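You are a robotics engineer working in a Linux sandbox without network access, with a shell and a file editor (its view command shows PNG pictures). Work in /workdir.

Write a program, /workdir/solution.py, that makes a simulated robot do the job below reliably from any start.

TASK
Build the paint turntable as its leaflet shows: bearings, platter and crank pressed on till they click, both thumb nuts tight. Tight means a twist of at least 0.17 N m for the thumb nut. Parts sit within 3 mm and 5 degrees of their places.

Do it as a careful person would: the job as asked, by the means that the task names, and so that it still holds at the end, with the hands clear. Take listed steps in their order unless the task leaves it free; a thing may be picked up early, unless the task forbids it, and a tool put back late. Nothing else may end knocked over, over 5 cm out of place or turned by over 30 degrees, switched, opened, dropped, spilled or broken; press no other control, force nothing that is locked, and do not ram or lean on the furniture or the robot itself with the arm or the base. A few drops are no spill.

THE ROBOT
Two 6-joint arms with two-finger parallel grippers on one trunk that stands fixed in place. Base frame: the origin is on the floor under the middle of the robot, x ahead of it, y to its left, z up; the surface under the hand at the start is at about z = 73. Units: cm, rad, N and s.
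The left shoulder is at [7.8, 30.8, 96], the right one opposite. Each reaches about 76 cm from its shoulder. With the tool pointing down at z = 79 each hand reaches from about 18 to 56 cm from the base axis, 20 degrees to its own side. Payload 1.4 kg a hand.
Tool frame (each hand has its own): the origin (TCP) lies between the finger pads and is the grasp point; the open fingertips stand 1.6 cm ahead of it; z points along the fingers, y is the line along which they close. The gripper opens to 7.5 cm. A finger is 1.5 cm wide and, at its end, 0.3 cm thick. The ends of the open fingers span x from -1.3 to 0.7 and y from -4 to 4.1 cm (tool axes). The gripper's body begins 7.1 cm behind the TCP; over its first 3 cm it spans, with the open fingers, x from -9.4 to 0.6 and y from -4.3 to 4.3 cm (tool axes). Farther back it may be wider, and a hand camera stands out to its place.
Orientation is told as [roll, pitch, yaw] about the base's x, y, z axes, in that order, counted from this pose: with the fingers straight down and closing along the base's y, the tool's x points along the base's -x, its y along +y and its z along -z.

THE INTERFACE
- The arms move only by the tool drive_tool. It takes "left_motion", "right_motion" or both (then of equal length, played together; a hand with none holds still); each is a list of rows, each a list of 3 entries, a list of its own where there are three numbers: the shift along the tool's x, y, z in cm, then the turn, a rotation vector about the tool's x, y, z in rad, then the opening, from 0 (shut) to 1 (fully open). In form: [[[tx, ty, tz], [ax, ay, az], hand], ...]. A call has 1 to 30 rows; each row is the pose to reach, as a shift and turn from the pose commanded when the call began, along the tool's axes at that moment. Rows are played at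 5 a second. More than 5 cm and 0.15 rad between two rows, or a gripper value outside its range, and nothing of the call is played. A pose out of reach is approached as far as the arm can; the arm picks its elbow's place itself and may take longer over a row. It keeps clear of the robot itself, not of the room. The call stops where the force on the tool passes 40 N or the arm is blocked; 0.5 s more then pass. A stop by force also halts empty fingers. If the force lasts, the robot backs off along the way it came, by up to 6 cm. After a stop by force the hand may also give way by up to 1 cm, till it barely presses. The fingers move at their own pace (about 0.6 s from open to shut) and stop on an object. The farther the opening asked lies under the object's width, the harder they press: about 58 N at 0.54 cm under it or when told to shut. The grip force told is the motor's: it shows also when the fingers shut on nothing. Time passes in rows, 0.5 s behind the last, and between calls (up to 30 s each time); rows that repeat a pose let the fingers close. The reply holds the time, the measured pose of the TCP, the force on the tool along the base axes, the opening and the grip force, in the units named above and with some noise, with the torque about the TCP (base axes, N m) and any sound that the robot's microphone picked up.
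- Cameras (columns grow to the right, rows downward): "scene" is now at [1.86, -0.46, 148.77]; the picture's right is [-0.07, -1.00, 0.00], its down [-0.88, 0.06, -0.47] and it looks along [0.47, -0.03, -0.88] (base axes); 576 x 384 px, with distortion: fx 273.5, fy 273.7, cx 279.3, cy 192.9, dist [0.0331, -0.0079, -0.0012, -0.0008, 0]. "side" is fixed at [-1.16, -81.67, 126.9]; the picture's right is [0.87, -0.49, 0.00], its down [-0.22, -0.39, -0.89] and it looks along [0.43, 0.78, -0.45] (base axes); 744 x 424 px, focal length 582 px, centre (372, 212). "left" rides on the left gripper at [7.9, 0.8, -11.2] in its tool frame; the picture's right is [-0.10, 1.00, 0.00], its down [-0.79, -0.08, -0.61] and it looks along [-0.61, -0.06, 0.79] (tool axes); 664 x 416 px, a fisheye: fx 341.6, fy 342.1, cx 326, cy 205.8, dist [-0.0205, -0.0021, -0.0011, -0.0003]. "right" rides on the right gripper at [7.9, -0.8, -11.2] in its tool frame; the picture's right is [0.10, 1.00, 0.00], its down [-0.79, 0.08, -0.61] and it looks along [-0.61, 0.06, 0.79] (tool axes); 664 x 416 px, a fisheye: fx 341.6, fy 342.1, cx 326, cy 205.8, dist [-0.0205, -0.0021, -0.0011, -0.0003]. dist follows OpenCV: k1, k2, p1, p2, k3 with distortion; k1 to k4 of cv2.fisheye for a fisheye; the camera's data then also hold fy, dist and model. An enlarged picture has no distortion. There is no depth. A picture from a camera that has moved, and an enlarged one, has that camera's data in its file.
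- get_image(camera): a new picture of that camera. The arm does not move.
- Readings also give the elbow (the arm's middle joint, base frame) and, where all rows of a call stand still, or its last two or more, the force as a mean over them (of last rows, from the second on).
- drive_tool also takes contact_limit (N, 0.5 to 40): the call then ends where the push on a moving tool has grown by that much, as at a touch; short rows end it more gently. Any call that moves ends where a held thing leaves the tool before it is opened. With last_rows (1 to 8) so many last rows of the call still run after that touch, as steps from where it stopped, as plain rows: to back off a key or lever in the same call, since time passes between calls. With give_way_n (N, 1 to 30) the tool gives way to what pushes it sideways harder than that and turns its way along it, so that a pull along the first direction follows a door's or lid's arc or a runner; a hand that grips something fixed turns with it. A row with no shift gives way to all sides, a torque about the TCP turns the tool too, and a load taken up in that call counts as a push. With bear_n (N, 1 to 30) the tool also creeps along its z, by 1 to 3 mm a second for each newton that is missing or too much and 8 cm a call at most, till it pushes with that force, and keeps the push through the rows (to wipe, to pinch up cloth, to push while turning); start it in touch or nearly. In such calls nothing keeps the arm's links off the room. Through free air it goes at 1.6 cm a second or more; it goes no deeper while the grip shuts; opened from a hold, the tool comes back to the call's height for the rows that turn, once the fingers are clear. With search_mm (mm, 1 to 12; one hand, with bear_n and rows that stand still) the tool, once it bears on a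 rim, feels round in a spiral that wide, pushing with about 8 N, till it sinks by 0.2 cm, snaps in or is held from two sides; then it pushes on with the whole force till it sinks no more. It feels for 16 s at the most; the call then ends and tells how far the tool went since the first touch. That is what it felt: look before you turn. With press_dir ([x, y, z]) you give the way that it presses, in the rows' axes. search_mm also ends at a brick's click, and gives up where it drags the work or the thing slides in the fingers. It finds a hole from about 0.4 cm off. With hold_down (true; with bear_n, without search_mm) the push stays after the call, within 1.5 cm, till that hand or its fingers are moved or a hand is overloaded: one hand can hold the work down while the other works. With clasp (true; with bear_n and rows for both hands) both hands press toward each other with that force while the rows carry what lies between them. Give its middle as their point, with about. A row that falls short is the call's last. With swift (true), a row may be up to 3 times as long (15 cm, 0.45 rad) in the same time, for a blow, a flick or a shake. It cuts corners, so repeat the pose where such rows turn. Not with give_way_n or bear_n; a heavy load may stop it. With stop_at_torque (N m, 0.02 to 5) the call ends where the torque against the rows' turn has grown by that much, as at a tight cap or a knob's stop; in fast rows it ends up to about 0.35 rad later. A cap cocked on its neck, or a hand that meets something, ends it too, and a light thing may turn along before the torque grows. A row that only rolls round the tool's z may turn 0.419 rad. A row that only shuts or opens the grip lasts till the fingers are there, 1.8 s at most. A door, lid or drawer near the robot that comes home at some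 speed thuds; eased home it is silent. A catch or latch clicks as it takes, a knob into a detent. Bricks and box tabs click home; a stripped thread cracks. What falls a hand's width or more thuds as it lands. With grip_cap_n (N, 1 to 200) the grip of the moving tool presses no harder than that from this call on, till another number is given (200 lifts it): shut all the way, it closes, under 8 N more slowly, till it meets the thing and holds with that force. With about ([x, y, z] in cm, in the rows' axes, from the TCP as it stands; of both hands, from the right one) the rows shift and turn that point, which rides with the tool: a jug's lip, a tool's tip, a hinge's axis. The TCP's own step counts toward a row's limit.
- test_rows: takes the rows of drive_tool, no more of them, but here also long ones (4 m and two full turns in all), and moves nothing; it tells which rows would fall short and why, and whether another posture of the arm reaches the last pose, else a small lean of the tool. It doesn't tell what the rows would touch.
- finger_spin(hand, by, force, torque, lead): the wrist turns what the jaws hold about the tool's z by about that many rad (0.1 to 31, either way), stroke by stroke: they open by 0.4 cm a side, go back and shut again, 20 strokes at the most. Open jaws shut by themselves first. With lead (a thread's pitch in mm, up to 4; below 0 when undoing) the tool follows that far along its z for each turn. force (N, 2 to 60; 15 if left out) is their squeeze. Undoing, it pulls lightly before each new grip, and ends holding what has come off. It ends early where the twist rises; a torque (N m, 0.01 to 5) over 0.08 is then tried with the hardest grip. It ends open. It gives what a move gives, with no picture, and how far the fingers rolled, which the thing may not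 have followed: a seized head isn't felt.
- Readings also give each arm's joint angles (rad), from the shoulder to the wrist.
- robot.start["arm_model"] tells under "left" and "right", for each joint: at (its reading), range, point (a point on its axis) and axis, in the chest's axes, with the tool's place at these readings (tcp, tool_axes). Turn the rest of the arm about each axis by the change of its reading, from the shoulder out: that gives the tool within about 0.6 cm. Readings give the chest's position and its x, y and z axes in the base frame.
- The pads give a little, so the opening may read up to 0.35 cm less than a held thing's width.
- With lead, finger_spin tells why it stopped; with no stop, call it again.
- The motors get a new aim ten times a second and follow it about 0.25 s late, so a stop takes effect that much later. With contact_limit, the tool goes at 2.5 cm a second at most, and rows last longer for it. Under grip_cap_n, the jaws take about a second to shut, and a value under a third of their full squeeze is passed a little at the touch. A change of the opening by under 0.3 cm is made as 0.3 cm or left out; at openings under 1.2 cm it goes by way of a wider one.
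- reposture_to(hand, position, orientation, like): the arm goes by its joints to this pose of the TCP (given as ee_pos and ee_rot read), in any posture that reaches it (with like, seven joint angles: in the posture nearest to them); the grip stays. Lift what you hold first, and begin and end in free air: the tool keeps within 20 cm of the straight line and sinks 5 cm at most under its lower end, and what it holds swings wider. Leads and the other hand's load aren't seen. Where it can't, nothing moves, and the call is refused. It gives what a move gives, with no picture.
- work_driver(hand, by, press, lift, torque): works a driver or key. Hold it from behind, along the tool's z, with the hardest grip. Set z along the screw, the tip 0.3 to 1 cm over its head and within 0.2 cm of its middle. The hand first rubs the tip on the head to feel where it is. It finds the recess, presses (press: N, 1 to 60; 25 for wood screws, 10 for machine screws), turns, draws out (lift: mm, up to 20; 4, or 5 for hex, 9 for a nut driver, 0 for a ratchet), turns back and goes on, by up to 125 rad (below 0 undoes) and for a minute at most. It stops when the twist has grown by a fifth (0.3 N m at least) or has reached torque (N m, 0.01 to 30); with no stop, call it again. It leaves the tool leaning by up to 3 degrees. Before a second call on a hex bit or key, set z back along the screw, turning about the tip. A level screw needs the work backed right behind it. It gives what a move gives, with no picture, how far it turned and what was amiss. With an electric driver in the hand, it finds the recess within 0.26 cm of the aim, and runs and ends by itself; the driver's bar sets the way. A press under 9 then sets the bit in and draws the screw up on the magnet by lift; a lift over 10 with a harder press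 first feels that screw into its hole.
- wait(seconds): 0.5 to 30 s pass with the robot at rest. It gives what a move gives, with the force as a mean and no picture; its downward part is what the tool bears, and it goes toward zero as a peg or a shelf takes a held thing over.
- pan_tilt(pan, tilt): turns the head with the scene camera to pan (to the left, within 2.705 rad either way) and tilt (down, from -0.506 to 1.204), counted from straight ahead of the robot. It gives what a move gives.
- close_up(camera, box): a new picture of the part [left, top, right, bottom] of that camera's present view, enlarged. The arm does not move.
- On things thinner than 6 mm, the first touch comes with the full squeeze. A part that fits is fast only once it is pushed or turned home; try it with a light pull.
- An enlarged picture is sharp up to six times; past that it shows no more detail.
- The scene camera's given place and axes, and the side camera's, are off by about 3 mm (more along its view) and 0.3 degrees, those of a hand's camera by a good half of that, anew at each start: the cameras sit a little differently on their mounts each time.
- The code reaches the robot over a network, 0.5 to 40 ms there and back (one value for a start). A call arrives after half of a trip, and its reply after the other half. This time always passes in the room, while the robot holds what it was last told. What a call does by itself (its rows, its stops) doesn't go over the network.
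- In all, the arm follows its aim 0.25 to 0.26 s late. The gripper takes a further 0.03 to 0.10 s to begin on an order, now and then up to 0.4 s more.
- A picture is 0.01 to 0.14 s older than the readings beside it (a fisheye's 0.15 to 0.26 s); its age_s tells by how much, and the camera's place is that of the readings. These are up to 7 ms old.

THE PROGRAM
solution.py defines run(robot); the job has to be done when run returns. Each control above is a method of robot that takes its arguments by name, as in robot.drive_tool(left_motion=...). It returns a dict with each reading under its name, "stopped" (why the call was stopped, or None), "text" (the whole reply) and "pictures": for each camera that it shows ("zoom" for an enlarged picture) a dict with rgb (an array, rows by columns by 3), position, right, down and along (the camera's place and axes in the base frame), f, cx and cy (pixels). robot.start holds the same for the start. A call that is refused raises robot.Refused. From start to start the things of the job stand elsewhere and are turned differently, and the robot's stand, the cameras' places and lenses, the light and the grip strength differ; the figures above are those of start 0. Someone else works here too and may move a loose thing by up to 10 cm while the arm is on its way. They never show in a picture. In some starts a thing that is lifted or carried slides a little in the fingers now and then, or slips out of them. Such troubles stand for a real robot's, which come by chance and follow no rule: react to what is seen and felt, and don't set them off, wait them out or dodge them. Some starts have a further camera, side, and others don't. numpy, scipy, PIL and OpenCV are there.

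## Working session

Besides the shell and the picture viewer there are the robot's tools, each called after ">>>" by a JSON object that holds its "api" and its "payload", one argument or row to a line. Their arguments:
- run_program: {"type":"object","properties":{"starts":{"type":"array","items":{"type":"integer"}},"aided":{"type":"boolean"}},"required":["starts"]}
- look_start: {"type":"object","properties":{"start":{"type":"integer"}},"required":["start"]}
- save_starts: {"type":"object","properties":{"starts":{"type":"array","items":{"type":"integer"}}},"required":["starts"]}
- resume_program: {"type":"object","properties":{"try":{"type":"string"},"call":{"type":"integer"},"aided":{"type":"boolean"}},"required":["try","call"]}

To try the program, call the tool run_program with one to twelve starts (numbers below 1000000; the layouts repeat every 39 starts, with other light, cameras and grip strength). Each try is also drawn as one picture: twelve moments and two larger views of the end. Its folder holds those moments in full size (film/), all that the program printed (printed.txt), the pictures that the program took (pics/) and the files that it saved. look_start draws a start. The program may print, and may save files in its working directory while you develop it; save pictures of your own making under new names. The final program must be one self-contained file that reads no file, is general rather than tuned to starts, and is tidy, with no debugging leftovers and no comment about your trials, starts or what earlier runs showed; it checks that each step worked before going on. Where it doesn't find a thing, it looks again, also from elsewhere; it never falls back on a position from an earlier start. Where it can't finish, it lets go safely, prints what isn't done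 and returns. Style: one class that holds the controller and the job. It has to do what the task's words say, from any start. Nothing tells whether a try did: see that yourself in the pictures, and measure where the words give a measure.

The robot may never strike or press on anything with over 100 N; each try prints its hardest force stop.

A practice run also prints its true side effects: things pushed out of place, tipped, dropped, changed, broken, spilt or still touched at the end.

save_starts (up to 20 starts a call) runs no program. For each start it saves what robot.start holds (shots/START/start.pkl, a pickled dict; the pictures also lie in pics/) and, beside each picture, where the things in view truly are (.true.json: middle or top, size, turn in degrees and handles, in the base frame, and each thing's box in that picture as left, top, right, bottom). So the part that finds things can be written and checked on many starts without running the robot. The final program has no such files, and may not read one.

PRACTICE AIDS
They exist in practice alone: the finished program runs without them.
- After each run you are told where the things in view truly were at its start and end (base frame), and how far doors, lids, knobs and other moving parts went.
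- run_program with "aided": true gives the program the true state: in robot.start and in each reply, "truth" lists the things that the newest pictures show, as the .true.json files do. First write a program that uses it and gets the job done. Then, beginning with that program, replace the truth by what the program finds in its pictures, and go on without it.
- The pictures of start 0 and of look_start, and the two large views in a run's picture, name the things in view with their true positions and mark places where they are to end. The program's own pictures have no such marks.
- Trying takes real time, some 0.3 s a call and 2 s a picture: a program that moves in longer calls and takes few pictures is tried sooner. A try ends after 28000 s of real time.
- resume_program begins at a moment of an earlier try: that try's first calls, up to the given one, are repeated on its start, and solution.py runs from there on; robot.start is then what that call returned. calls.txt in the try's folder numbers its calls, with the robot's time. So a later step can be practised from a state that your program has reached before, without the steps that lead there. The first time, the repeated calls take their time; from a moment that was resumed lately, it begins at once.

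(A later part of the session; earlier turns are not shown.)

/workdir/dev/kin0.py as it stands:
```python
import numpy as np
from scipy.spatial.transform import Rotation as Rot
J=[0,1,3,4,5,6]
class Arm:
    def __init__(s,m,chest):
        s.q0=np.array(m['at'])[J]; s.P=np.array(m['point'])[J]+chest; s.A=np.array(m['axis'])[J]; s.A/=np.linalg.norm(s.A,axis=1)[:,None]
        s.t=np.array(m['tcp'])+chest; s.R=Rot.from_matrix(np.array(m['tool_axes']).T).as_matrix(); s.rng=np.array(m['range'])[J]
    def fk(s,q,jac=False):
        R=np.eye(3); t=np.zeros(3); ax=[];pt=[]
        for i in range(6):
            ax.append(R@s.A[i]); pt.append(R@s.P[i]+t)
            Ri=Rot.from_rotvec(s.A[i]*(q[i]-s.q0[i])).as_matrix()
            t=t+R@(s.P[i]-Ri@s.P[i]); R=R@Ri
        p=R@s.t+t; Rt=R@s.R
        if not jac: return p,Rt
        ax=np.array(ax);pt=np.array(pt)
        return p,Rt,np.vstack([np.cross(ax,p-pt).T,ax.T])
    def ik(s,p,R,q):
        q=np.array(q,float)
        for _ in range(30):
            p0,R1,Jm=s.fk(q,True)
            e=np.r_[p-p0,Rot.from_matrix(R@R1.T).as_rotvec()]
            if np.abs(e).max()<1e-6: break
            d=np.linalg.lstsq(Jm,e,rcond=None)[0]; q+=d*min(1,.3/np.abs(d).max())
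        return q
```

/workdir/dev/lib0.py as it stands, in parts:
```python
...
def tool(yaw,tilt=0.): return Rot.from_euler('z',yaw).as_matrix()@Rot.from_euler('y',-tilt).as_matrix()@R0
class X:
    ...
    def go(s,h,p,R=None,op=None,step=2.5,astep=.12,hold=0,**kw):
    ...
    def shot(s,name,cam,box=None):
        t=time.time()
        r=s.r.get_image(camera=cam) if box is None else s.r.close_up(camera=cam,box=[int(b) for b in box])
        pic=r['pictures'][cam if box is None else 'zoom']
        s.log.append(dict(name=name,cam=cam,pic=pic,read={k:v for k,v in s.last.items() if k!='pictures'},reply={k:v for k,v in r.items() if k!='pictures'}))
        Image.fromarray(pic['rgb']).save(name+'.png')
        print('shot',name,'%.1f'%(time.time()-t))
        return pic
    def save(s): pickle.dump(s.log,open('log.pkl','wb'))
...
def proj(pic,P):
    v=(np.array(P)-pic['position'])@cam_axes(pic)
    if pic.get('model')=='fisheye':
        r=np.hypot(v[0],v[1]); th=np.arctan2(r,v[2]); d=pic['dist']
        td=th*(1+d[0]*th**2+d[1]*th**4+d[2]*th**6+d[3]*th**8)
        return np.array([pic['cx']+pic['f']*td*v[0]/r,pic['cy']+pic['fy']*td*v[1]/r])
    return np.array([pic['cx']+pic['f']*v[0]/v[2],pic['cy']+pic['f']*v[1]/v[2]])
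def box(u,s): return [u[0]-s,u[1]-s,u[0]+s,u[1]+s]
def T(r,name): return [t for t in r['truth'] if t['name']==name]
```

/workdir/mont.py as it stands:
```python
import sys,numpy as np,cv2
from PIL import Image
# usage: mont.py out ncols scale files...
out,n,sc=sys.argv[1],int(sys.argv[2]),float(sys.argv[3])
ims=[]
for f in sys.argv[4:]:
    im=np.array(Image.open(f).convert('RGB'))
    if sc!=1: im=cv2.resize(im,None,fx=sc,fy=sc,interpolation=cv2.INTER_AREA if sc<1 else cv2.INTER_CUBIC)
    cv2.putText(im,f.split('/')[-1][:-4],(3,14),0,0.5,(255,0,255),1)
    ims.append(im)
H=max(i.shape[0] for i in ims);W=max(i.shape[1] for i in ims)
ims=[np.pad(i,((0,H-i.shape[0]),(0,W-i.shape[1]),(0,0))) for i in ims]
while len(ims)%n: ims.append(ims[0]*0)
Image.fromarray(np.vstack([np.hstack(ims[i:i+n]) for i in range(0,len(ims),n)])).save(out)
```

```bash
cd /workdir; R=runs/005_start12; python mont.py pics/m.png 4 0.55 $R/blue_gear_0z.png $R/green_gear_0z.png $R/yellow_gear_0z.png $R/red_crank_0z.png $R/red_crank_1z.png $R/white_platter_0z.png $R/thumb_nut_0z.png $R/spacer_sleeve_0z.png $R/clear_cover_0z.png $R/turntable_base_0z.png $R/turntable_base_0.png runs/004_start0/brg2z.png; python mont.py pics/m2.png 3 0.6 $R/side_*.png
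```

```text
(no output)
```

View /workdir/pics/m.png

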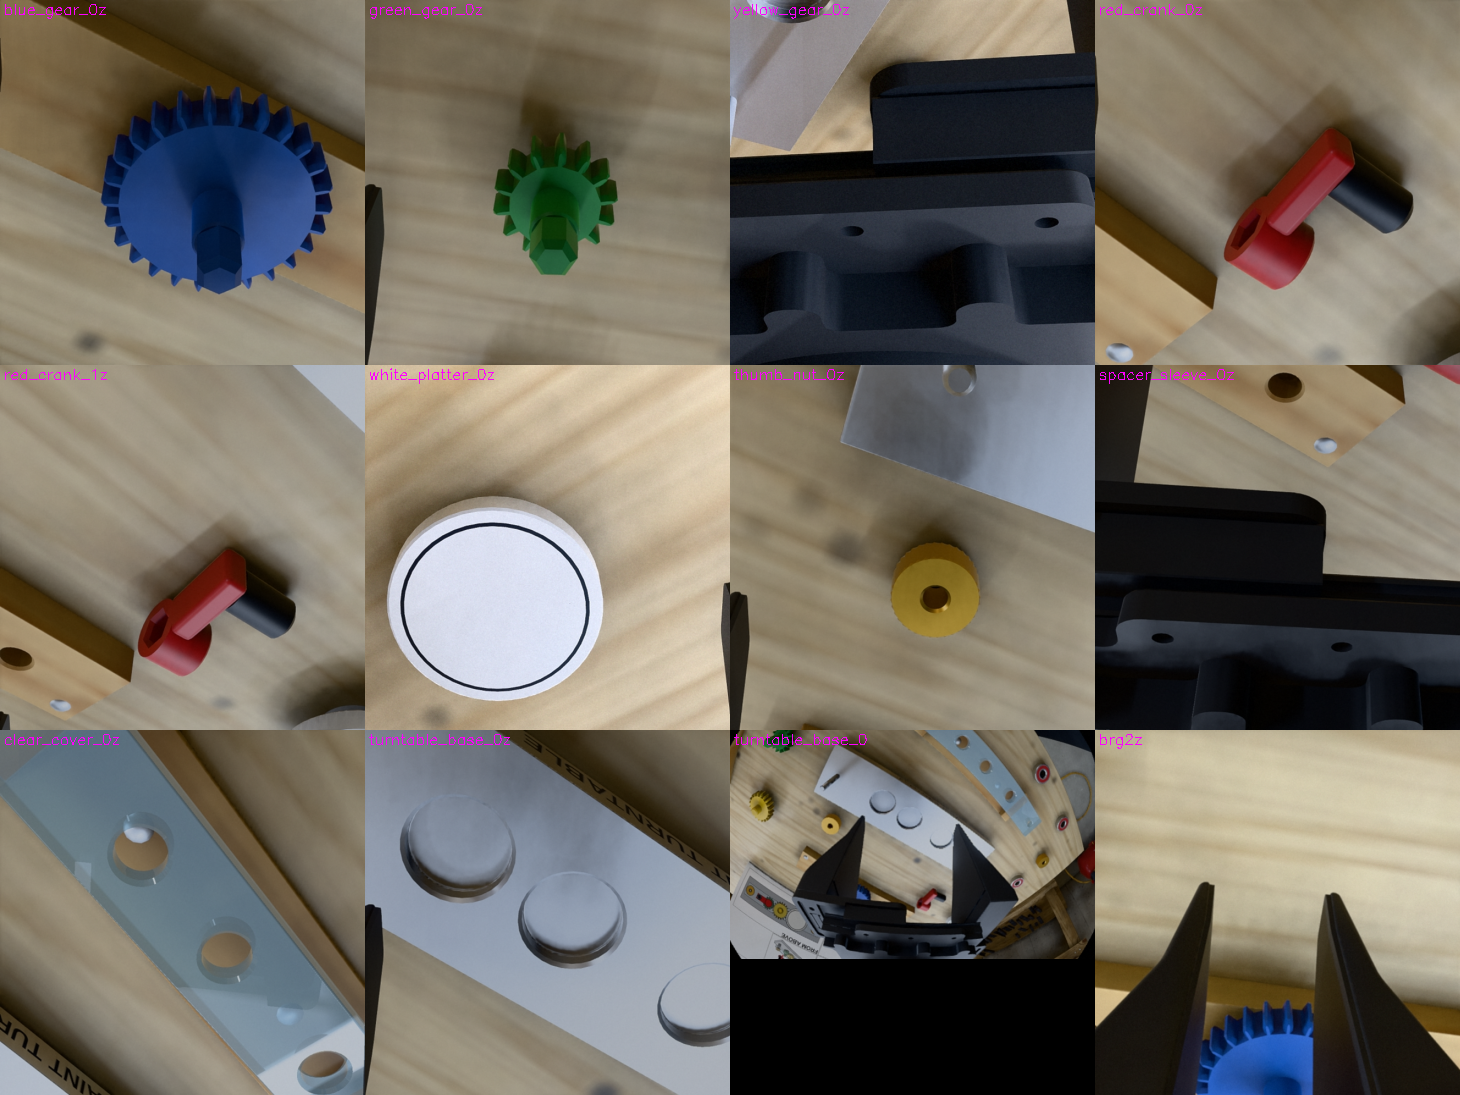

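View /workdir/pics/m2.png

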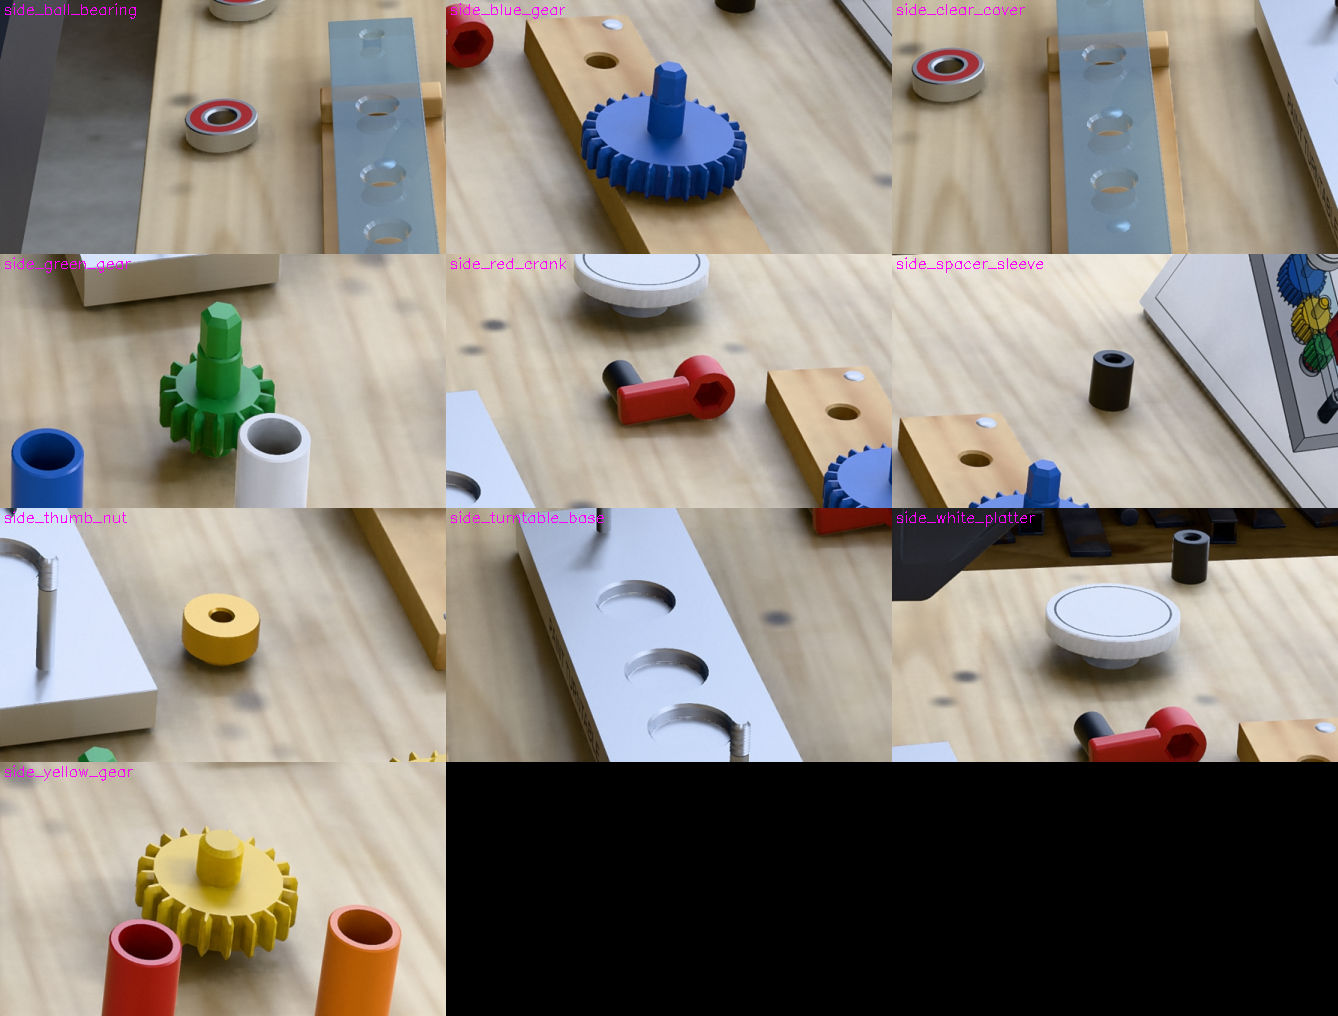

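```bash
cd /workdir; python - <<'E'
import re
s=open('dev/lib0.py').read()
s=s.replace("def box(u,s): return [u[0]-s,u[1]-s,u[0]+s,u[1]+s]","def box(u,s,W=664,H=416):\n    u=[np.clip(u[0],s,W-s),np.clip(u[1],s,H-s)]\n    return [u[0]-s,u[1]-s,u[0]+s,u[1]+s]")
open('dev/lib0.py','w').write(s)
E
cat > dev/e6.py <<'E'
def run(robot):
    x=X(robot); st=robot.start; h='right'; x.open={h:1,'left':1}
    side=st['pictures']['side']; x.log.append(dict(start=st))
    P=np.array([30,-28,106.]); d=P-side['position']; az=np.arctan2(d[1],d[0])
    for name,yaw,op in(('a',az-np.pi/2,1),('b',az,1),('c',az,0),('d',az-np.pi/2,0)):
        R=tool(yaw)
        x.go(h,P,R,op,hold=3,astep=.1)
        x.shot(name+'_big','side',box(proj(side,P+R@[0,0,-10]),150,744,424))
        x.shot(name+'_tip','side',box(proj(side,P+R@[0,0,-3]),55,744,424))
        x.shot(name+'_own',h,[236,100,416,280]) if op==0 else x.shot(name+'_own',h)
    x.go(h,P,tool(0),1,hold=3)
    x.go(h,[29,-30,78],tool(.2),0,hold=3)
    f=open('log.txt','w')
    def pr(r,tag): print(tag,r['clock'],[r['right_'+k] for k in('ee_pos','ee_rot','wrist_force')],r['stopped']); print(tag,r['text'],file=f)
    r=x.go(h,[29,-30,72],contact_limit=4,step=.5); pr(r,'touch')
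    r=robot.drive_tool(right_motion=[[[0,0,0],[0,0,0],0]]*5); pr(r,'rest')
    for F in(10,20,30):
        r=robot.drive_tool(right_motion=[[[0,0,0],[0,0,0],0]]*15,bear_n=F); pr(r,'bear%d'%F)
        r=robot.drive_tool(right_motion=[[[0,0,0],[0,0,0],0]]*5); pr(r,'rest')
    r=robot.drive_tool(right_motion=[[[0,0,-k*.5],[0,0,0],0] for k in range(1,5)]); pr(r,'up2')
    r=robot.drive_tool(right_motion=[[[0,0,0],[0,0,0],0]]*5); pr(r,'rest')
    for i in range(8):
        r=robot.drive_tool(right_motion=[[[0,0,.5],[0,0,0],0]]+[[[0,0,1],[0,0,0],0]]*3); pr(r,'down1')
        if r['stopped']: break
    x.save()
E
cat dev/lib0.py dev/kin0.py dev/e6.py > solution.py
```

```text
(no output)
```

>>> {"api": "run_program", "payload": {
  "starts": [0]
}}

```text
start 0: the program ran to its end; ended at 47 s after 32 calls; force stops 1, the hardest at 44 N; side effects: none; picture: runs/011_start0/film.png
truly, at the start (base frame, cm): turntable base middle [36.1, -17.4, 75.8], turned -84.0 degrees; blue gear middle [52.0, -14.0, 76.0], turned -90.0 degrees; yellow gear middle [56.5, -7.1, 74.6], turned -90.0 degrees; green gear middle [34.0, 0.7, 75.6], turned -62.0 degrees; spacer sleeve middle [48.1, 0.5, 74.0], turned 150.0 degrees; spacer sleeve middle [22.4, -0.8, 74.0], turned -1.0 degrees; clear cover middle [27.0, -14.3, 74.6], turned -90.0 degrees; ball bearing middle [43.8, -16.2, 73.4], turned 126.0 degrees; ball bearing middle [55.0, 1.2, 73.4], turned -111.0 degrees; ball bearing middle [34.6, 0.5, 73.4], turned -21.0 degrees; thumb nut middle [44.1, -36.2, 73.7], turned -132.0 degrees; thumb nut middle [54.0, -27.1, 73.7], turned 63.0 degrees; white platter middle [44.6, 8.0, 74.0], turned -165.0 degrees; red crank middle [40.9, 0.3, 73.9], turned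 71.0 degrees; blue pipe middle [31.5, -43.5, 78.1], turned 90.0 degrees; white pipe middle [36.5, -43.5, 78.1], turned 90.0 degrees
truly, at the end (base frame, cm): turntable base middle [36.1, -17.4, 75.8], turned -84.0 degrees; blue gear middle [52.0, -14.0, 76.0], turned -90.0 degrees; yellow gear middle [56.5, -7.1, 74.6], turned -90.0 degrees; green gear middle [34.0, 0.7, 75.6], turned -62.0 degrees; spacer sleeve middle [48.1, 0.5, 74.0], turned 150.0 degrees; spacer sleeve middle [22.4, -0.8, 74.0], turned -1.0 degrees; clear cover middle [27.0, -14.3, 74.6], turned -90.0 degrees; ball bearing middle [43.8, -16.2, 73.4], turned 126.0 degrees; ball bearing middle [55.0, 1.2, 73.4], turned -111.0 degrees; ball bearing middle [34.6, 0.5, 73.4], turned -21.0 degrees; thumb nut middle [44.1, -36.2, 73.7], turned -132.0 degrees; thumb nut middle [54.0, -27.1, 73.7], turned 63.0 degrees; white platter middle [44.6, 8.0, 74.0], turned -165.0 degrees; red crank middle [40.9, 0.3, 73.9], turned 71.0 degrees; blue pipe middle [31.5, -43.5, 78.1], turned 90.0 degrees; white pipe middle [36.5, -43.5, 78.1], turned 90.0 degrees
0.38  0.71 12.95] F [-0.1, 0.5, -2.9] None t 1.4 [] 0.7
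shot a_big 1.0
shot a_tip 0.8
shot a_own 1.4
go right [ 30. -28. 106.] err [ 0.85  1.45 -2.62] [ 0.52 -0.24  9.81] F [5.6, 0.2, 3.1] None t 6.4 [] 2.2
shot b_big 0.9
shot b_tip 0.8
shot b_own 1.3
go right [ 30. -28. 106.] err [ 0.73  1.42 -2.67] [ 0.54 -0.06 10.04] F [3.7, -0.6, 1.6] None t 9.0 [] 0.9
shot c_big 0.7
shot c_tip 0.8
shot c_own 1.2
go right [ 30. -28. 106.] err [ 0.34  1.49 -2.6 ] [ 0.26 -0.55 12.26] F [0.3, 1.3, -0.5] None t 14.2 [] 1.9
shot d_big 0.9
shot d_tip 0.8
shot d_own 1.3
go right [ 30. -28. 106.] err [ 0.01  1.25 -2.62] [ 0.33 -0.49  9.91] F [-4.5, -1.7, -4.9] None t 17.2 [] 1.3
go right [ 29 -30  78] err [ 1.2   1.51 -2.06] [ 0.32 -1.04 11.06] F [-0.6, 0.8, 2.3] None t 20.8 [] 1.3
go right [ 29 -30  72] err [1.26 1.58 2.49] [ 0.38 -0.84 11.06] F [-1.3, -0.1, 3.3] stopped in row 6 (right hand): the force on the tool changed by as much as was asked; the commanded pose now lies on the row's line, as far along as the tool got t 22.5 [] 1.0
touch 22.5 [[30.26, -28.42, 74.49], [0.002, -0.016, 0.393], [-1.3, -0.1, 3.3]] stopped in row 6 (right hand): the force on the tool changed by as much as was asked; the commanded pose now lies on the row's line, as far along as the tool got
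rest 24.0 [[30.25, -28.42, 74.5], [0.002, -0.016, 0.393], [0.5, 1.2, 1.6]] None
bear10 27.6 [[30.27, -28.41, 74.4], [0.002, -0.016, 0.395], [-3.7, -0.5, 13.2]] None
rest 29.1 [[30.28, -28.41, 74.4], [0.002, -0.014, 0.395], [-3.2, -0.1, 12.6]] None
bear20 32.6 [[30.27, -28.43, 74.32], [0.004, -0.007, 0.394], [-4.0, 0.3, 22.6]] None
rest 34.2 [[30.27, -28.43, 74.32], [0.004, -0.007, 0.394], [-3.9, 0.1, 22.8]] None
bear30 37.7 [[30.28, -28.41, 74.26], [0.007, 0.007, 0.395], [-2.6, 0.8, 31.7]] None
rest 39.3 [[30.29, -28.41, 74.26], [0.007, 0.007, 0.395], [-3.0, 0.1, 30.8]] None
up2 40.6 [[30.31, -28.42, 74.39], [0.005, 0.003, 0.393], [3.6, 1.7, 12.7]] None
rest 42.1 [[30.31, -28.42, 74.4], [0.005, 0.003, 0.394], [3.2, 0.2, 13.0]] None
down1 43.5 [[30.3, -28.43, 74.33], [0.005, 0.004, 0.393], [0.1, 1.1, 21.3]] None
down1 44.8 [[30.29, -28.44, 74.23], [0.005, 0.005, 0.393], [-3.0, 0.3, 32.0]] None
down1 46.1 [[30.09, -28.46, 73.96], [0.011, 0.021, 0.393], [-3.7, 0.4, 39.1]] None
down1 47.1 [[30.28, -28.36, 74.42], [0.011, 0.019, 0.393], [-0.1, 0.8, 7.5]] stopped in row 2 (right hand): the force on the tool passed its limit at 44 N (the readings are from after the stop); the commanded pose is now the measured one
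```

```bash
cd /workdir; R=runs/011_start0; head -c 1500 $R/printed.txt; echo; head -c 2500 $R/log.txt; python - <<'E'
import pickle
L=pickle.load(open('runs/011_start0/log.pkl','rb'))
print(L[1]['read']['text'])
E
python mont.py pics/m.png 2 1 $R/a_big.png $R/b_big.png $R/a_tip.png $R/b_tip.png $R/d_tip.png $R/c_tip.png
```

```text
go right [ 30. -28. 106.] err [ 0.43  1.33 -3.35] [ 0.38  0.71 12.95] F [-0.1, 0.5, -2.9] None t 1.4 [] 0.7
shot a_big 1.0
shot a_tip 0.8
shot a_own 1.4
go right [ 30. -28. 106.] err [ 0.85  1.45 -2.62] [ 0.52 -0.24  9.81] F [5.6, 0.2, 3.1] None t 6.4 [] 2.2
shot b_big 0.9
shot b_tip 0.8
shot b_own 1.3
go right [ 30. -28. 106.] err [ 0.73  1.42 -2.67] [ 0.54 -0.06 10.04] F [3.7, -0.6, 1.6] None t 9.0 [] 0.9
shot c_big 0.7
shot c_tip 0.8
shot c_own 1.2
go right [ 30. -28. 106.] err [ 0.34  1.49 -2.6 ] [ 0.26 -0.55 12.26] F [0.3, 1.3, -0.5] None t 14.2 [] 1.9
shot d_big 0.9
shot d_tip 0.8
shot d_own 1.3
go right [ 30. -28. 106.] err [ 0.01  1.25 -2.62] [ 0.33 -0.49  9.91] F [-4.5, -1.7, -4.9] None t 17.2 [] 1.3
go right [ 29 -30  78] err [ 1.2   1.51 -2.06] [ 0.32 -1.04 11.06] F [-0.6, 0.8, 2.3] None t 20.8 [] 1.3
go right [ 29 -30  72] err [1.26 1.58 2.49] [ 0.38 -0.84 11.06] F [-1.3, -0.1, 3.3] stopped in row 6 (right hand): the force on the tool changed by as much as was asked; the commanded pose now lies on the row's line, as far along as the tool got t 22.5 [] 1.0
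touch 22.5 [[30.26, -28.42, 74.49], [0.002, -0.016, 0.393], [-1.3, -0.1, 3.3]] stopped in row 6 (right hand): the force on the tool changed by as much as was asked; the commanded pose now lies on the row's line, as far along as the tool got
rest 24.0 [[30.25, -28.42, 74.5], [0.002, -0.016, 0.393], [0.5, 1.2, 1.6]] None
bear10 27.6 [[30.27, -28.41, 74.4], [0.002, -0.016, 0.395], [-3.7, -0.5, 13.2]] None
rest 29.1 
touch clock: 22.5
left_ee_pos: [28.89, 42.19, 97.94]
left_ee_rot: [0.005, 0.011, 0.009]
left_wrist_force: [0.0, -0.6, -0.8]
left_wrist_torque: [0.01, -0.02, -0.02]
left_grip_width: 7.5
left_grip_force: 0.2
left_joint angles: [-0.415, 0.108, 0.0, 1.716, 1.325, 1.581, -0.407]
left_elbow: [10.4, 31.99, 122.2]
right_ee_pos: [30.26, -28.42, 74.49]
right_ee_rot: [0.002, -0.016, 0.393]
right_wrist_force: [-1.3, -0.1, 3.3]
right_wrist_torque: [-0.01, -0.1, 0.0]
right_grip_width: 0.0
right_grip_force: 44.6
right_joint angles: [0.112, 0.473, 0.0, 2.314, 0.339, 1.566, -0.283]
right_elbow: [20.0, -28.4, 119.5]
right joints allow a turn about the tool's z of: [2.443, -1.745]
chest position: [-0.01, 0.01, 96.01]
chest axes: [[1.0, 0.0, 0.0001], [0.0, 1.0, -0.0001], [-0.0001, 0.0001, 1.0]]
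head pan, tilt: [-0.072, 1.075]
stopped in row 6 (right hand): the force on the tool changed by as much as was asked; the commanded pose now lies on the row's line, as far along as the tool got
rest clock: 24.0
left_ee_pos: [28.89, 42.19, 97.94]
left_ee_rot: [0.005, 0.011, 0.009]
left_wrist_force: [-0.5, 0.3, 0.1]
left_mean force: [-0.08, 0.16, 0.05]
left_wrist_torque: [-0.02, 0.0, 0.0]
left_grip_width: 7.5
left_grip_force: 0.0
left_joint angles: [-0.415, 0.108, 0.0, 1.716, 1.325, 1.581, -0.407]
left_elbow: [10.4, 31.99, 122.2]
right_ee_pos: [30.25, -28.42, 74.5]
right_ee_rot: [0.002, -0.016, 0.393]
right_wrist_force: [0.5, 1.2, 1.6]
right_mean force: [-0.08, 0.32, 1.61]
right_wrist_torque: [-0.05, -0.07, 0.02]
right_grip_width: 0.0
right_grip_force: 44.2
right_joint angles: [0.112, 0.473, 0.0, 2.314, 0.339, 1.566, -0.283]
right_elbow: [19.89, -28.41, 119.5]
right joints allow a turn about the tool's z of: [2.443, -1.745]
chest position: [-0.01, 0.0, 96.01]
chest axes: [[1.0, 0.0, 0.0], [0.0, 1.0, 0.0], [0.0, 0.0, 1.0]]
head pan, tilt: [-0.072, 1.075]
bear10 clock: 27.6
left_ee_pos: [28.89, 42.19, 97.94]
left_ee_rot: [0.005, 0.011, 0.009]
left_wrist_force: [-0.8, 0.7, -0.2]
left_mean force: [0.1, 0.07, 0.06]
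left_wrist_torque: [-0.01, -0.01, 0.03]
left_grip_width: 7.5
left_grip_force: 0.0
left_joint angles: [-0.415, 0.108, 0.0, 1.716, 1.325, 1.581, -0.407]
left_elbow: [10.4, 31.99, 122.2]
right_ee_pos: [30.27, -28.41, 74.4]
right_ee_rot: [0.002, -0.016, 0.395]
right_wrist_force: [-3.7, -0.5, 13.2]
right_mean force: [-2.68, 0.1, 11.88]
right_wrist_torque: [0.05, -0.08, 0.03]
right_grip_width: 0.0
right_grip_force: 44.8
right_joint angles: [0.112, 0.478, 0.0, 2.314, 0.337, 1.566, -0.283]clock: 1.4
left_ee_pos: [28.89, 42.19, 97.94]
left_ee_rot: [0.005, 0.011, 0.009]
left_wrist_force: [-1.7, 0.6, 0.7]
left_wrist_torque: [0.0, 0.0, -0.01]
left_grip_width: 7.5
left_grip_force: 0.0
left_joint angles: [-0.415, 0.108, 0.0, 1.716, 1.325, 1.581, -0.407]
left_elbow: [10.4, 31.99, 122.2]
right_ee_pos: [30.43, -26.67, 102.65]
right_ee_rot: [0.001, 0.014, -0.3]
right_wrist_force: [-0.1, 0.5, -2.9]
right_wrist_torque: [0.04, -0.05, 0.04]
right_grip_width: 7.5
right_grip_force: 0.1
right_joint angles: [0.068, 0.082, 0.0, 1.559, 1.513, 1.564, 0.368]
right_elbow: [10.2, -29.71, 122.3]
right hand out of reach, approached as far as the arm can: row 4 (row 4: joint 4 at its end (1 is at the shoulder); short by 0.4 cm and 0.017 rad)
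right joints allow a turn about the tool's z of: [1.571, -2.443]
chest position: [-0.01, 0.0, 96.01]
chest axes: [[1.0, 0.0, 0.0], [0.0, 1.0, 0.0], [0.0, 0.0, 1.0]]
head pan, tilt: [-0.072, 1.075]
```

View /workdir/pics/m.png

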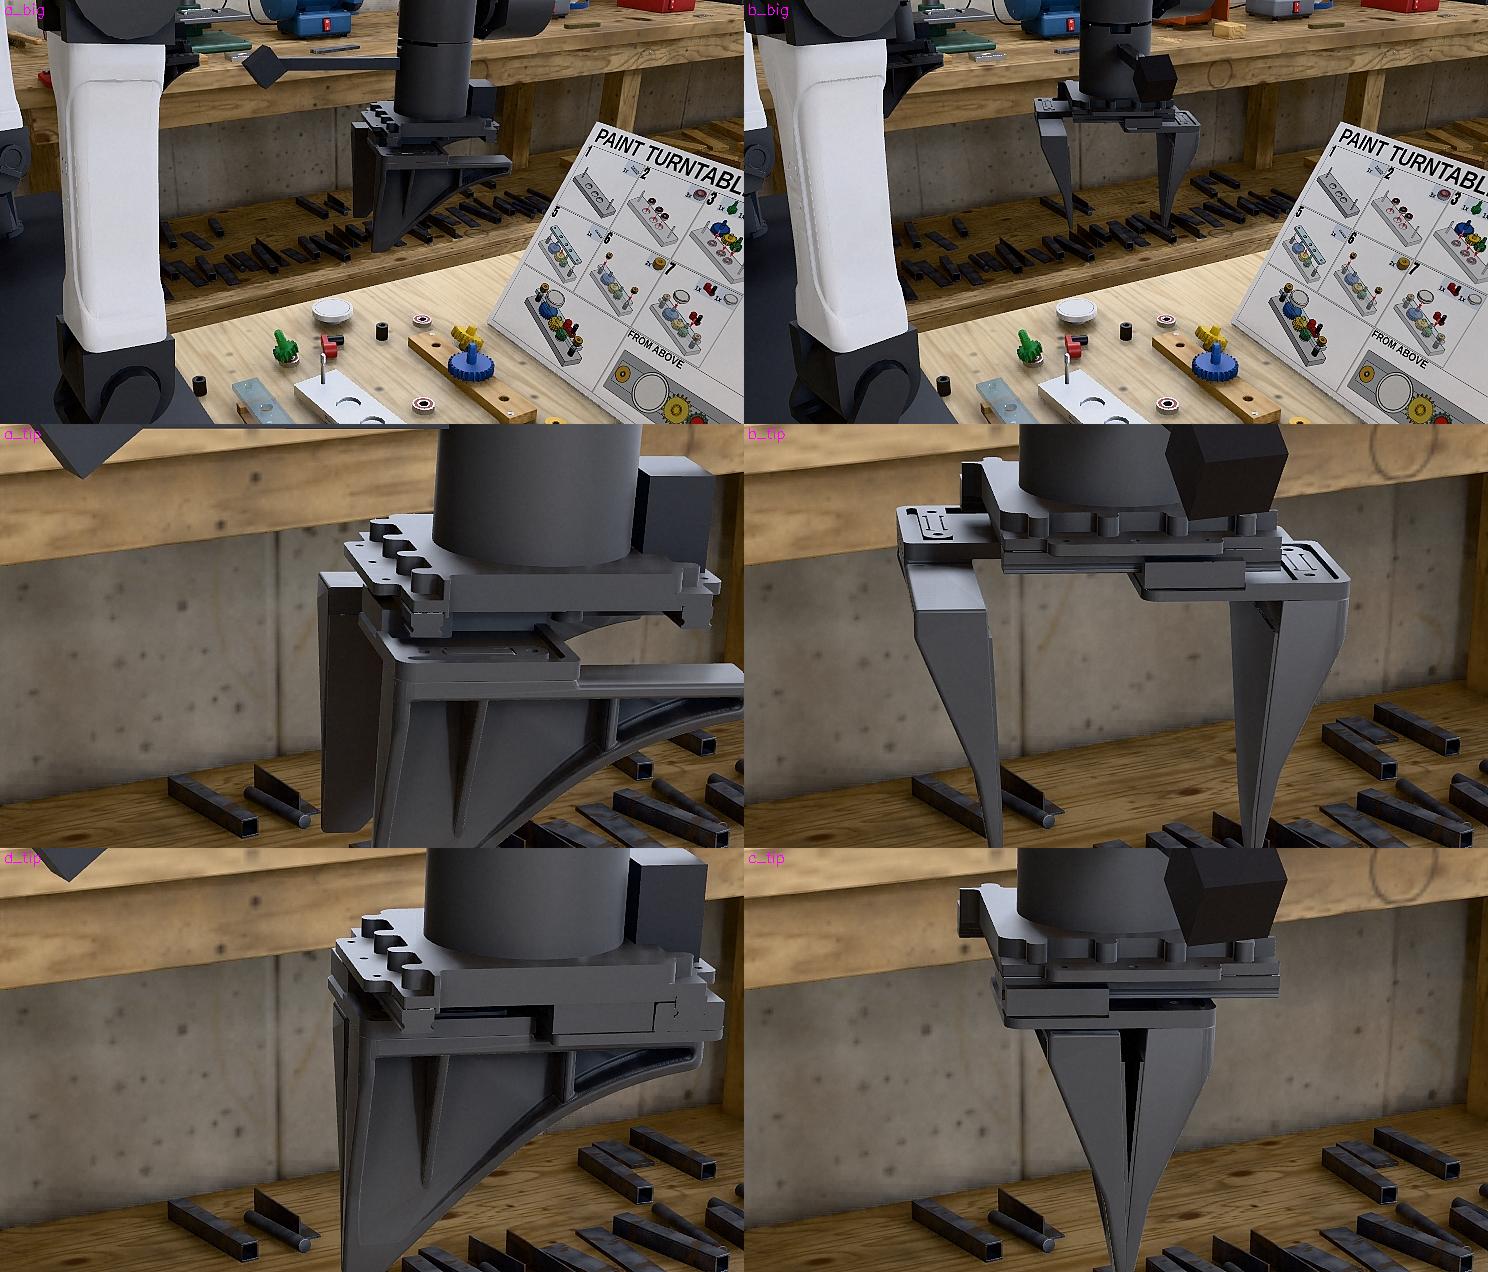

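```bash
cd /workdir
cat > dev/e6.py <<'E'
def run(robot):
    x=X(robot); st=robot.start; h='right'; x.open={h:1,'left':1}
    side=st['pictures']['side']; x.log.append(dict(start=st))
    P=np.array([30,-28,96.]); d=P-side['position']; az=np.arctan2(d[1],d[0]); el=np.arctan2(-d[2],np.hypot(d[0],d[1]))
    x.go(h,P,tool(0),1,hold=1,astep=.1)
    for name,yaw,op in(('a',az-np.pi/2,1),('d',az-np.pi/2,0),('c',az,0),('e',az,.3),('b',az,1)):
        R=tool(yaw)
        x.go(h,P,R,op,hold=3,astep=.1)
        x.shot(name+'_big','side',box(proj(side,P+R@[0,0,-10]),150,744,424))
        u=proj(side,P+R@[-2,0,-2]); x.shot(name+'_tip','side',[u[0]-93,u[1]-53,u[0]+93,u[1]+53])
        u=proj(side,P+R@[0,0,0]); x.shot(name+'_tip2','side',[u[0]-62,u[1]-35,u[0]+62,u[1]+35])
        x.shot(name+'_own',h)
        x.shot(name+'_ownz',h,[326-100,150-100,326+100,150+100])
    x.save()
E
cat dev/lib0.py dev/kin0.py dev/e6.py > solution.py
```

```text
(no output)
```

>>> {"api": "run_program", "payload": {
  "starts": [0]
}}

```text
start 0: the program ran to its end; ended at 20 s after 31 calls; force stops 0; side effects: none; picture: runs/012_start0/film.png
truly, at the start (base frame, cm): turntable base middle [36.1, -17.4, 75.8], turned -84.0 degrees; blue gear middle [52.0, -14.0, 76.0], turned -90.0 degrees; yellow gear middle [56.5, -7.1, 74.6], turned -90.0 degrees; green gear middle [34.0, 0.7, 75.6], turned -62.0 degrees; spacer sleeve middle [48.1, 0.5, 74.0], turned 150.0 degrees; spacer sleeve middle [22.4, -0.8, 74.0], turned -1.0 degrees; clear cover middle [27.0, -14.3, 74.6], turned -90.0 degrees; ball bearing middle [43.8, -16.2, 73.4], turned 126.0 degrees; ball bearing middle [55.0, 1.2, 73.4], turned -111.0 degrees; ball bearing middle [34.6, 0.5, 73.4], turned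 -21.0 degrees; thumb nut middle [44.1, -36.2, 73.7], turned -132.0 degrees; thumb nut middle [54.0, -27.1, 73.7], turned 63.0 degrees; white platter middle [44.6, 8.0, 74.0], turned -165.0 degrees; red crank middle [40.9, 0.3, 73.9], turned 71.0 degrees; blue pipe middle [31.5, -43.5, 78.1], turned 90.0 degrees; white pipe middle [36.5, -43.5, 78.1], turned 90.0 degrees
truly, at the end (base frame, cm): turntable base middle [36.1, -17.4, 75.8], turned -84.0 degrees; blue gear middle [52.0, -14.0, 76.0], turned -90.0 degrees; yellow gear middle [56.5, -7.1, 74.6], turned -90.0 degrees; green gear middle [34.0, 0.7, 75.6], turned -62.0 degrees; spacer sleeve middle [48.1, 0.5, 74.0], turned 150.0 degrees; spacer sleeve middle [22.4, -0.8, 74.0], turned -1.0 degrees; clear cover middle [27.0, -14.3, 74.6], turned -90.0 degrees; ball bearing middle [43.8, -16.2, 73.4], turned 126.0 degrees; ball bearing middle [55.0, 1.2, 73.4], turned -111.0 degrees; ball bearing middle [34.6, 0.5, 73.4], turned -21.0 degrees; thumb nut middle [44.1, -36.2, 73.7], turned -132.0 degrees; thumb nut middle [54.0, -27.1, 73.7], turned 63.0 degrees; white platter middle [44.6, 8.0, 74.0], turned -165.0 degrees; red crank middle [40.9, 0.3, 73.9], turned 71.0 degrees; blue pipe middle [31.5, -43.5, 78.1], turned 90.0 degrees; white pipe middle [36.5, -43.5, 78.1], turned 90.0 degrees
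go right [ 30. -28.  96.] err [ 0.05  0.22 -0.12] [ 0.17  1.09 -0.17] F [5.7, 1.4, 1.9] None t 1.4 [] 0.6
go right [ 30. -28.  96.] err [ 0.24  0.1  -0.08] [0.34 0.6  1.03] F [6.0, 1.8, 1.8] None t 3.7 [] 1.0
shot a_big 1.0
shot a_tip 0.8
shot a_tip2 0.7
shot a_own 1.3
shot a_ownz 1.4
go right [ 30. -28.  96.] err [ 0.21  0.08 -0.09] [0.24 0.65 0.92] F [4.4, 1.1, 0.9] None t 7.0 [] 0.9
shot d_big 0.8
shot d_tip 0.8
shot d_tip2 0.9
shot d_own 1.1
shot d_ownz 1.1
go right [ 30. -28.  96.] err [ 0.24 -0.06 -0.13] [ 0.31  0.75 -0.85] F [3.6, 0.2, 1.0] None t 12.8 [] 1.8
shot c_big 0.8
shot c_tip 0.7
shot c_tip2 0.7
shot c_own 1.1
shot c_ownz 1.2
go right [ 30. -28.  96.] err [ 0.23 -0.06 -0.14] [ 0.36  0.72 -0.73] F [5.2, 0.4, 1.5] None t 15.7 [] 0.7
shot e_big 0.6
shot e_tip 0.7
shot e_tip2 0.7
shot e_own 1.0
shot e_ownz 1.1
go right [ 30. -28.  96.] err [ 0.2  -0.05 -0.14] [ 0.36  0.72 -0.73] F [3.9, 0.0, 1.0] None t 18.8 [] 0.8
shot b_big 0.8
shot b_tip 0.8
shot b_tip2 0.8
shot b_own 1.0
shot b_ownz 1.1
```

```bash
cd /workdir; R=runs/012_start0; python mont.py pics/m.png 2 1 $R/d_tip.png $R/b_tip.png $R/d_tip2.png $R/c_tip2.png $R/a_tip.png $R/e_tip2.png; python mont.py pics/m2.png 2 1 $R/c_ownz.png $R/e_ownz.png $R/e_own.png $R/b_own.png
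```

```text
(no output)
```

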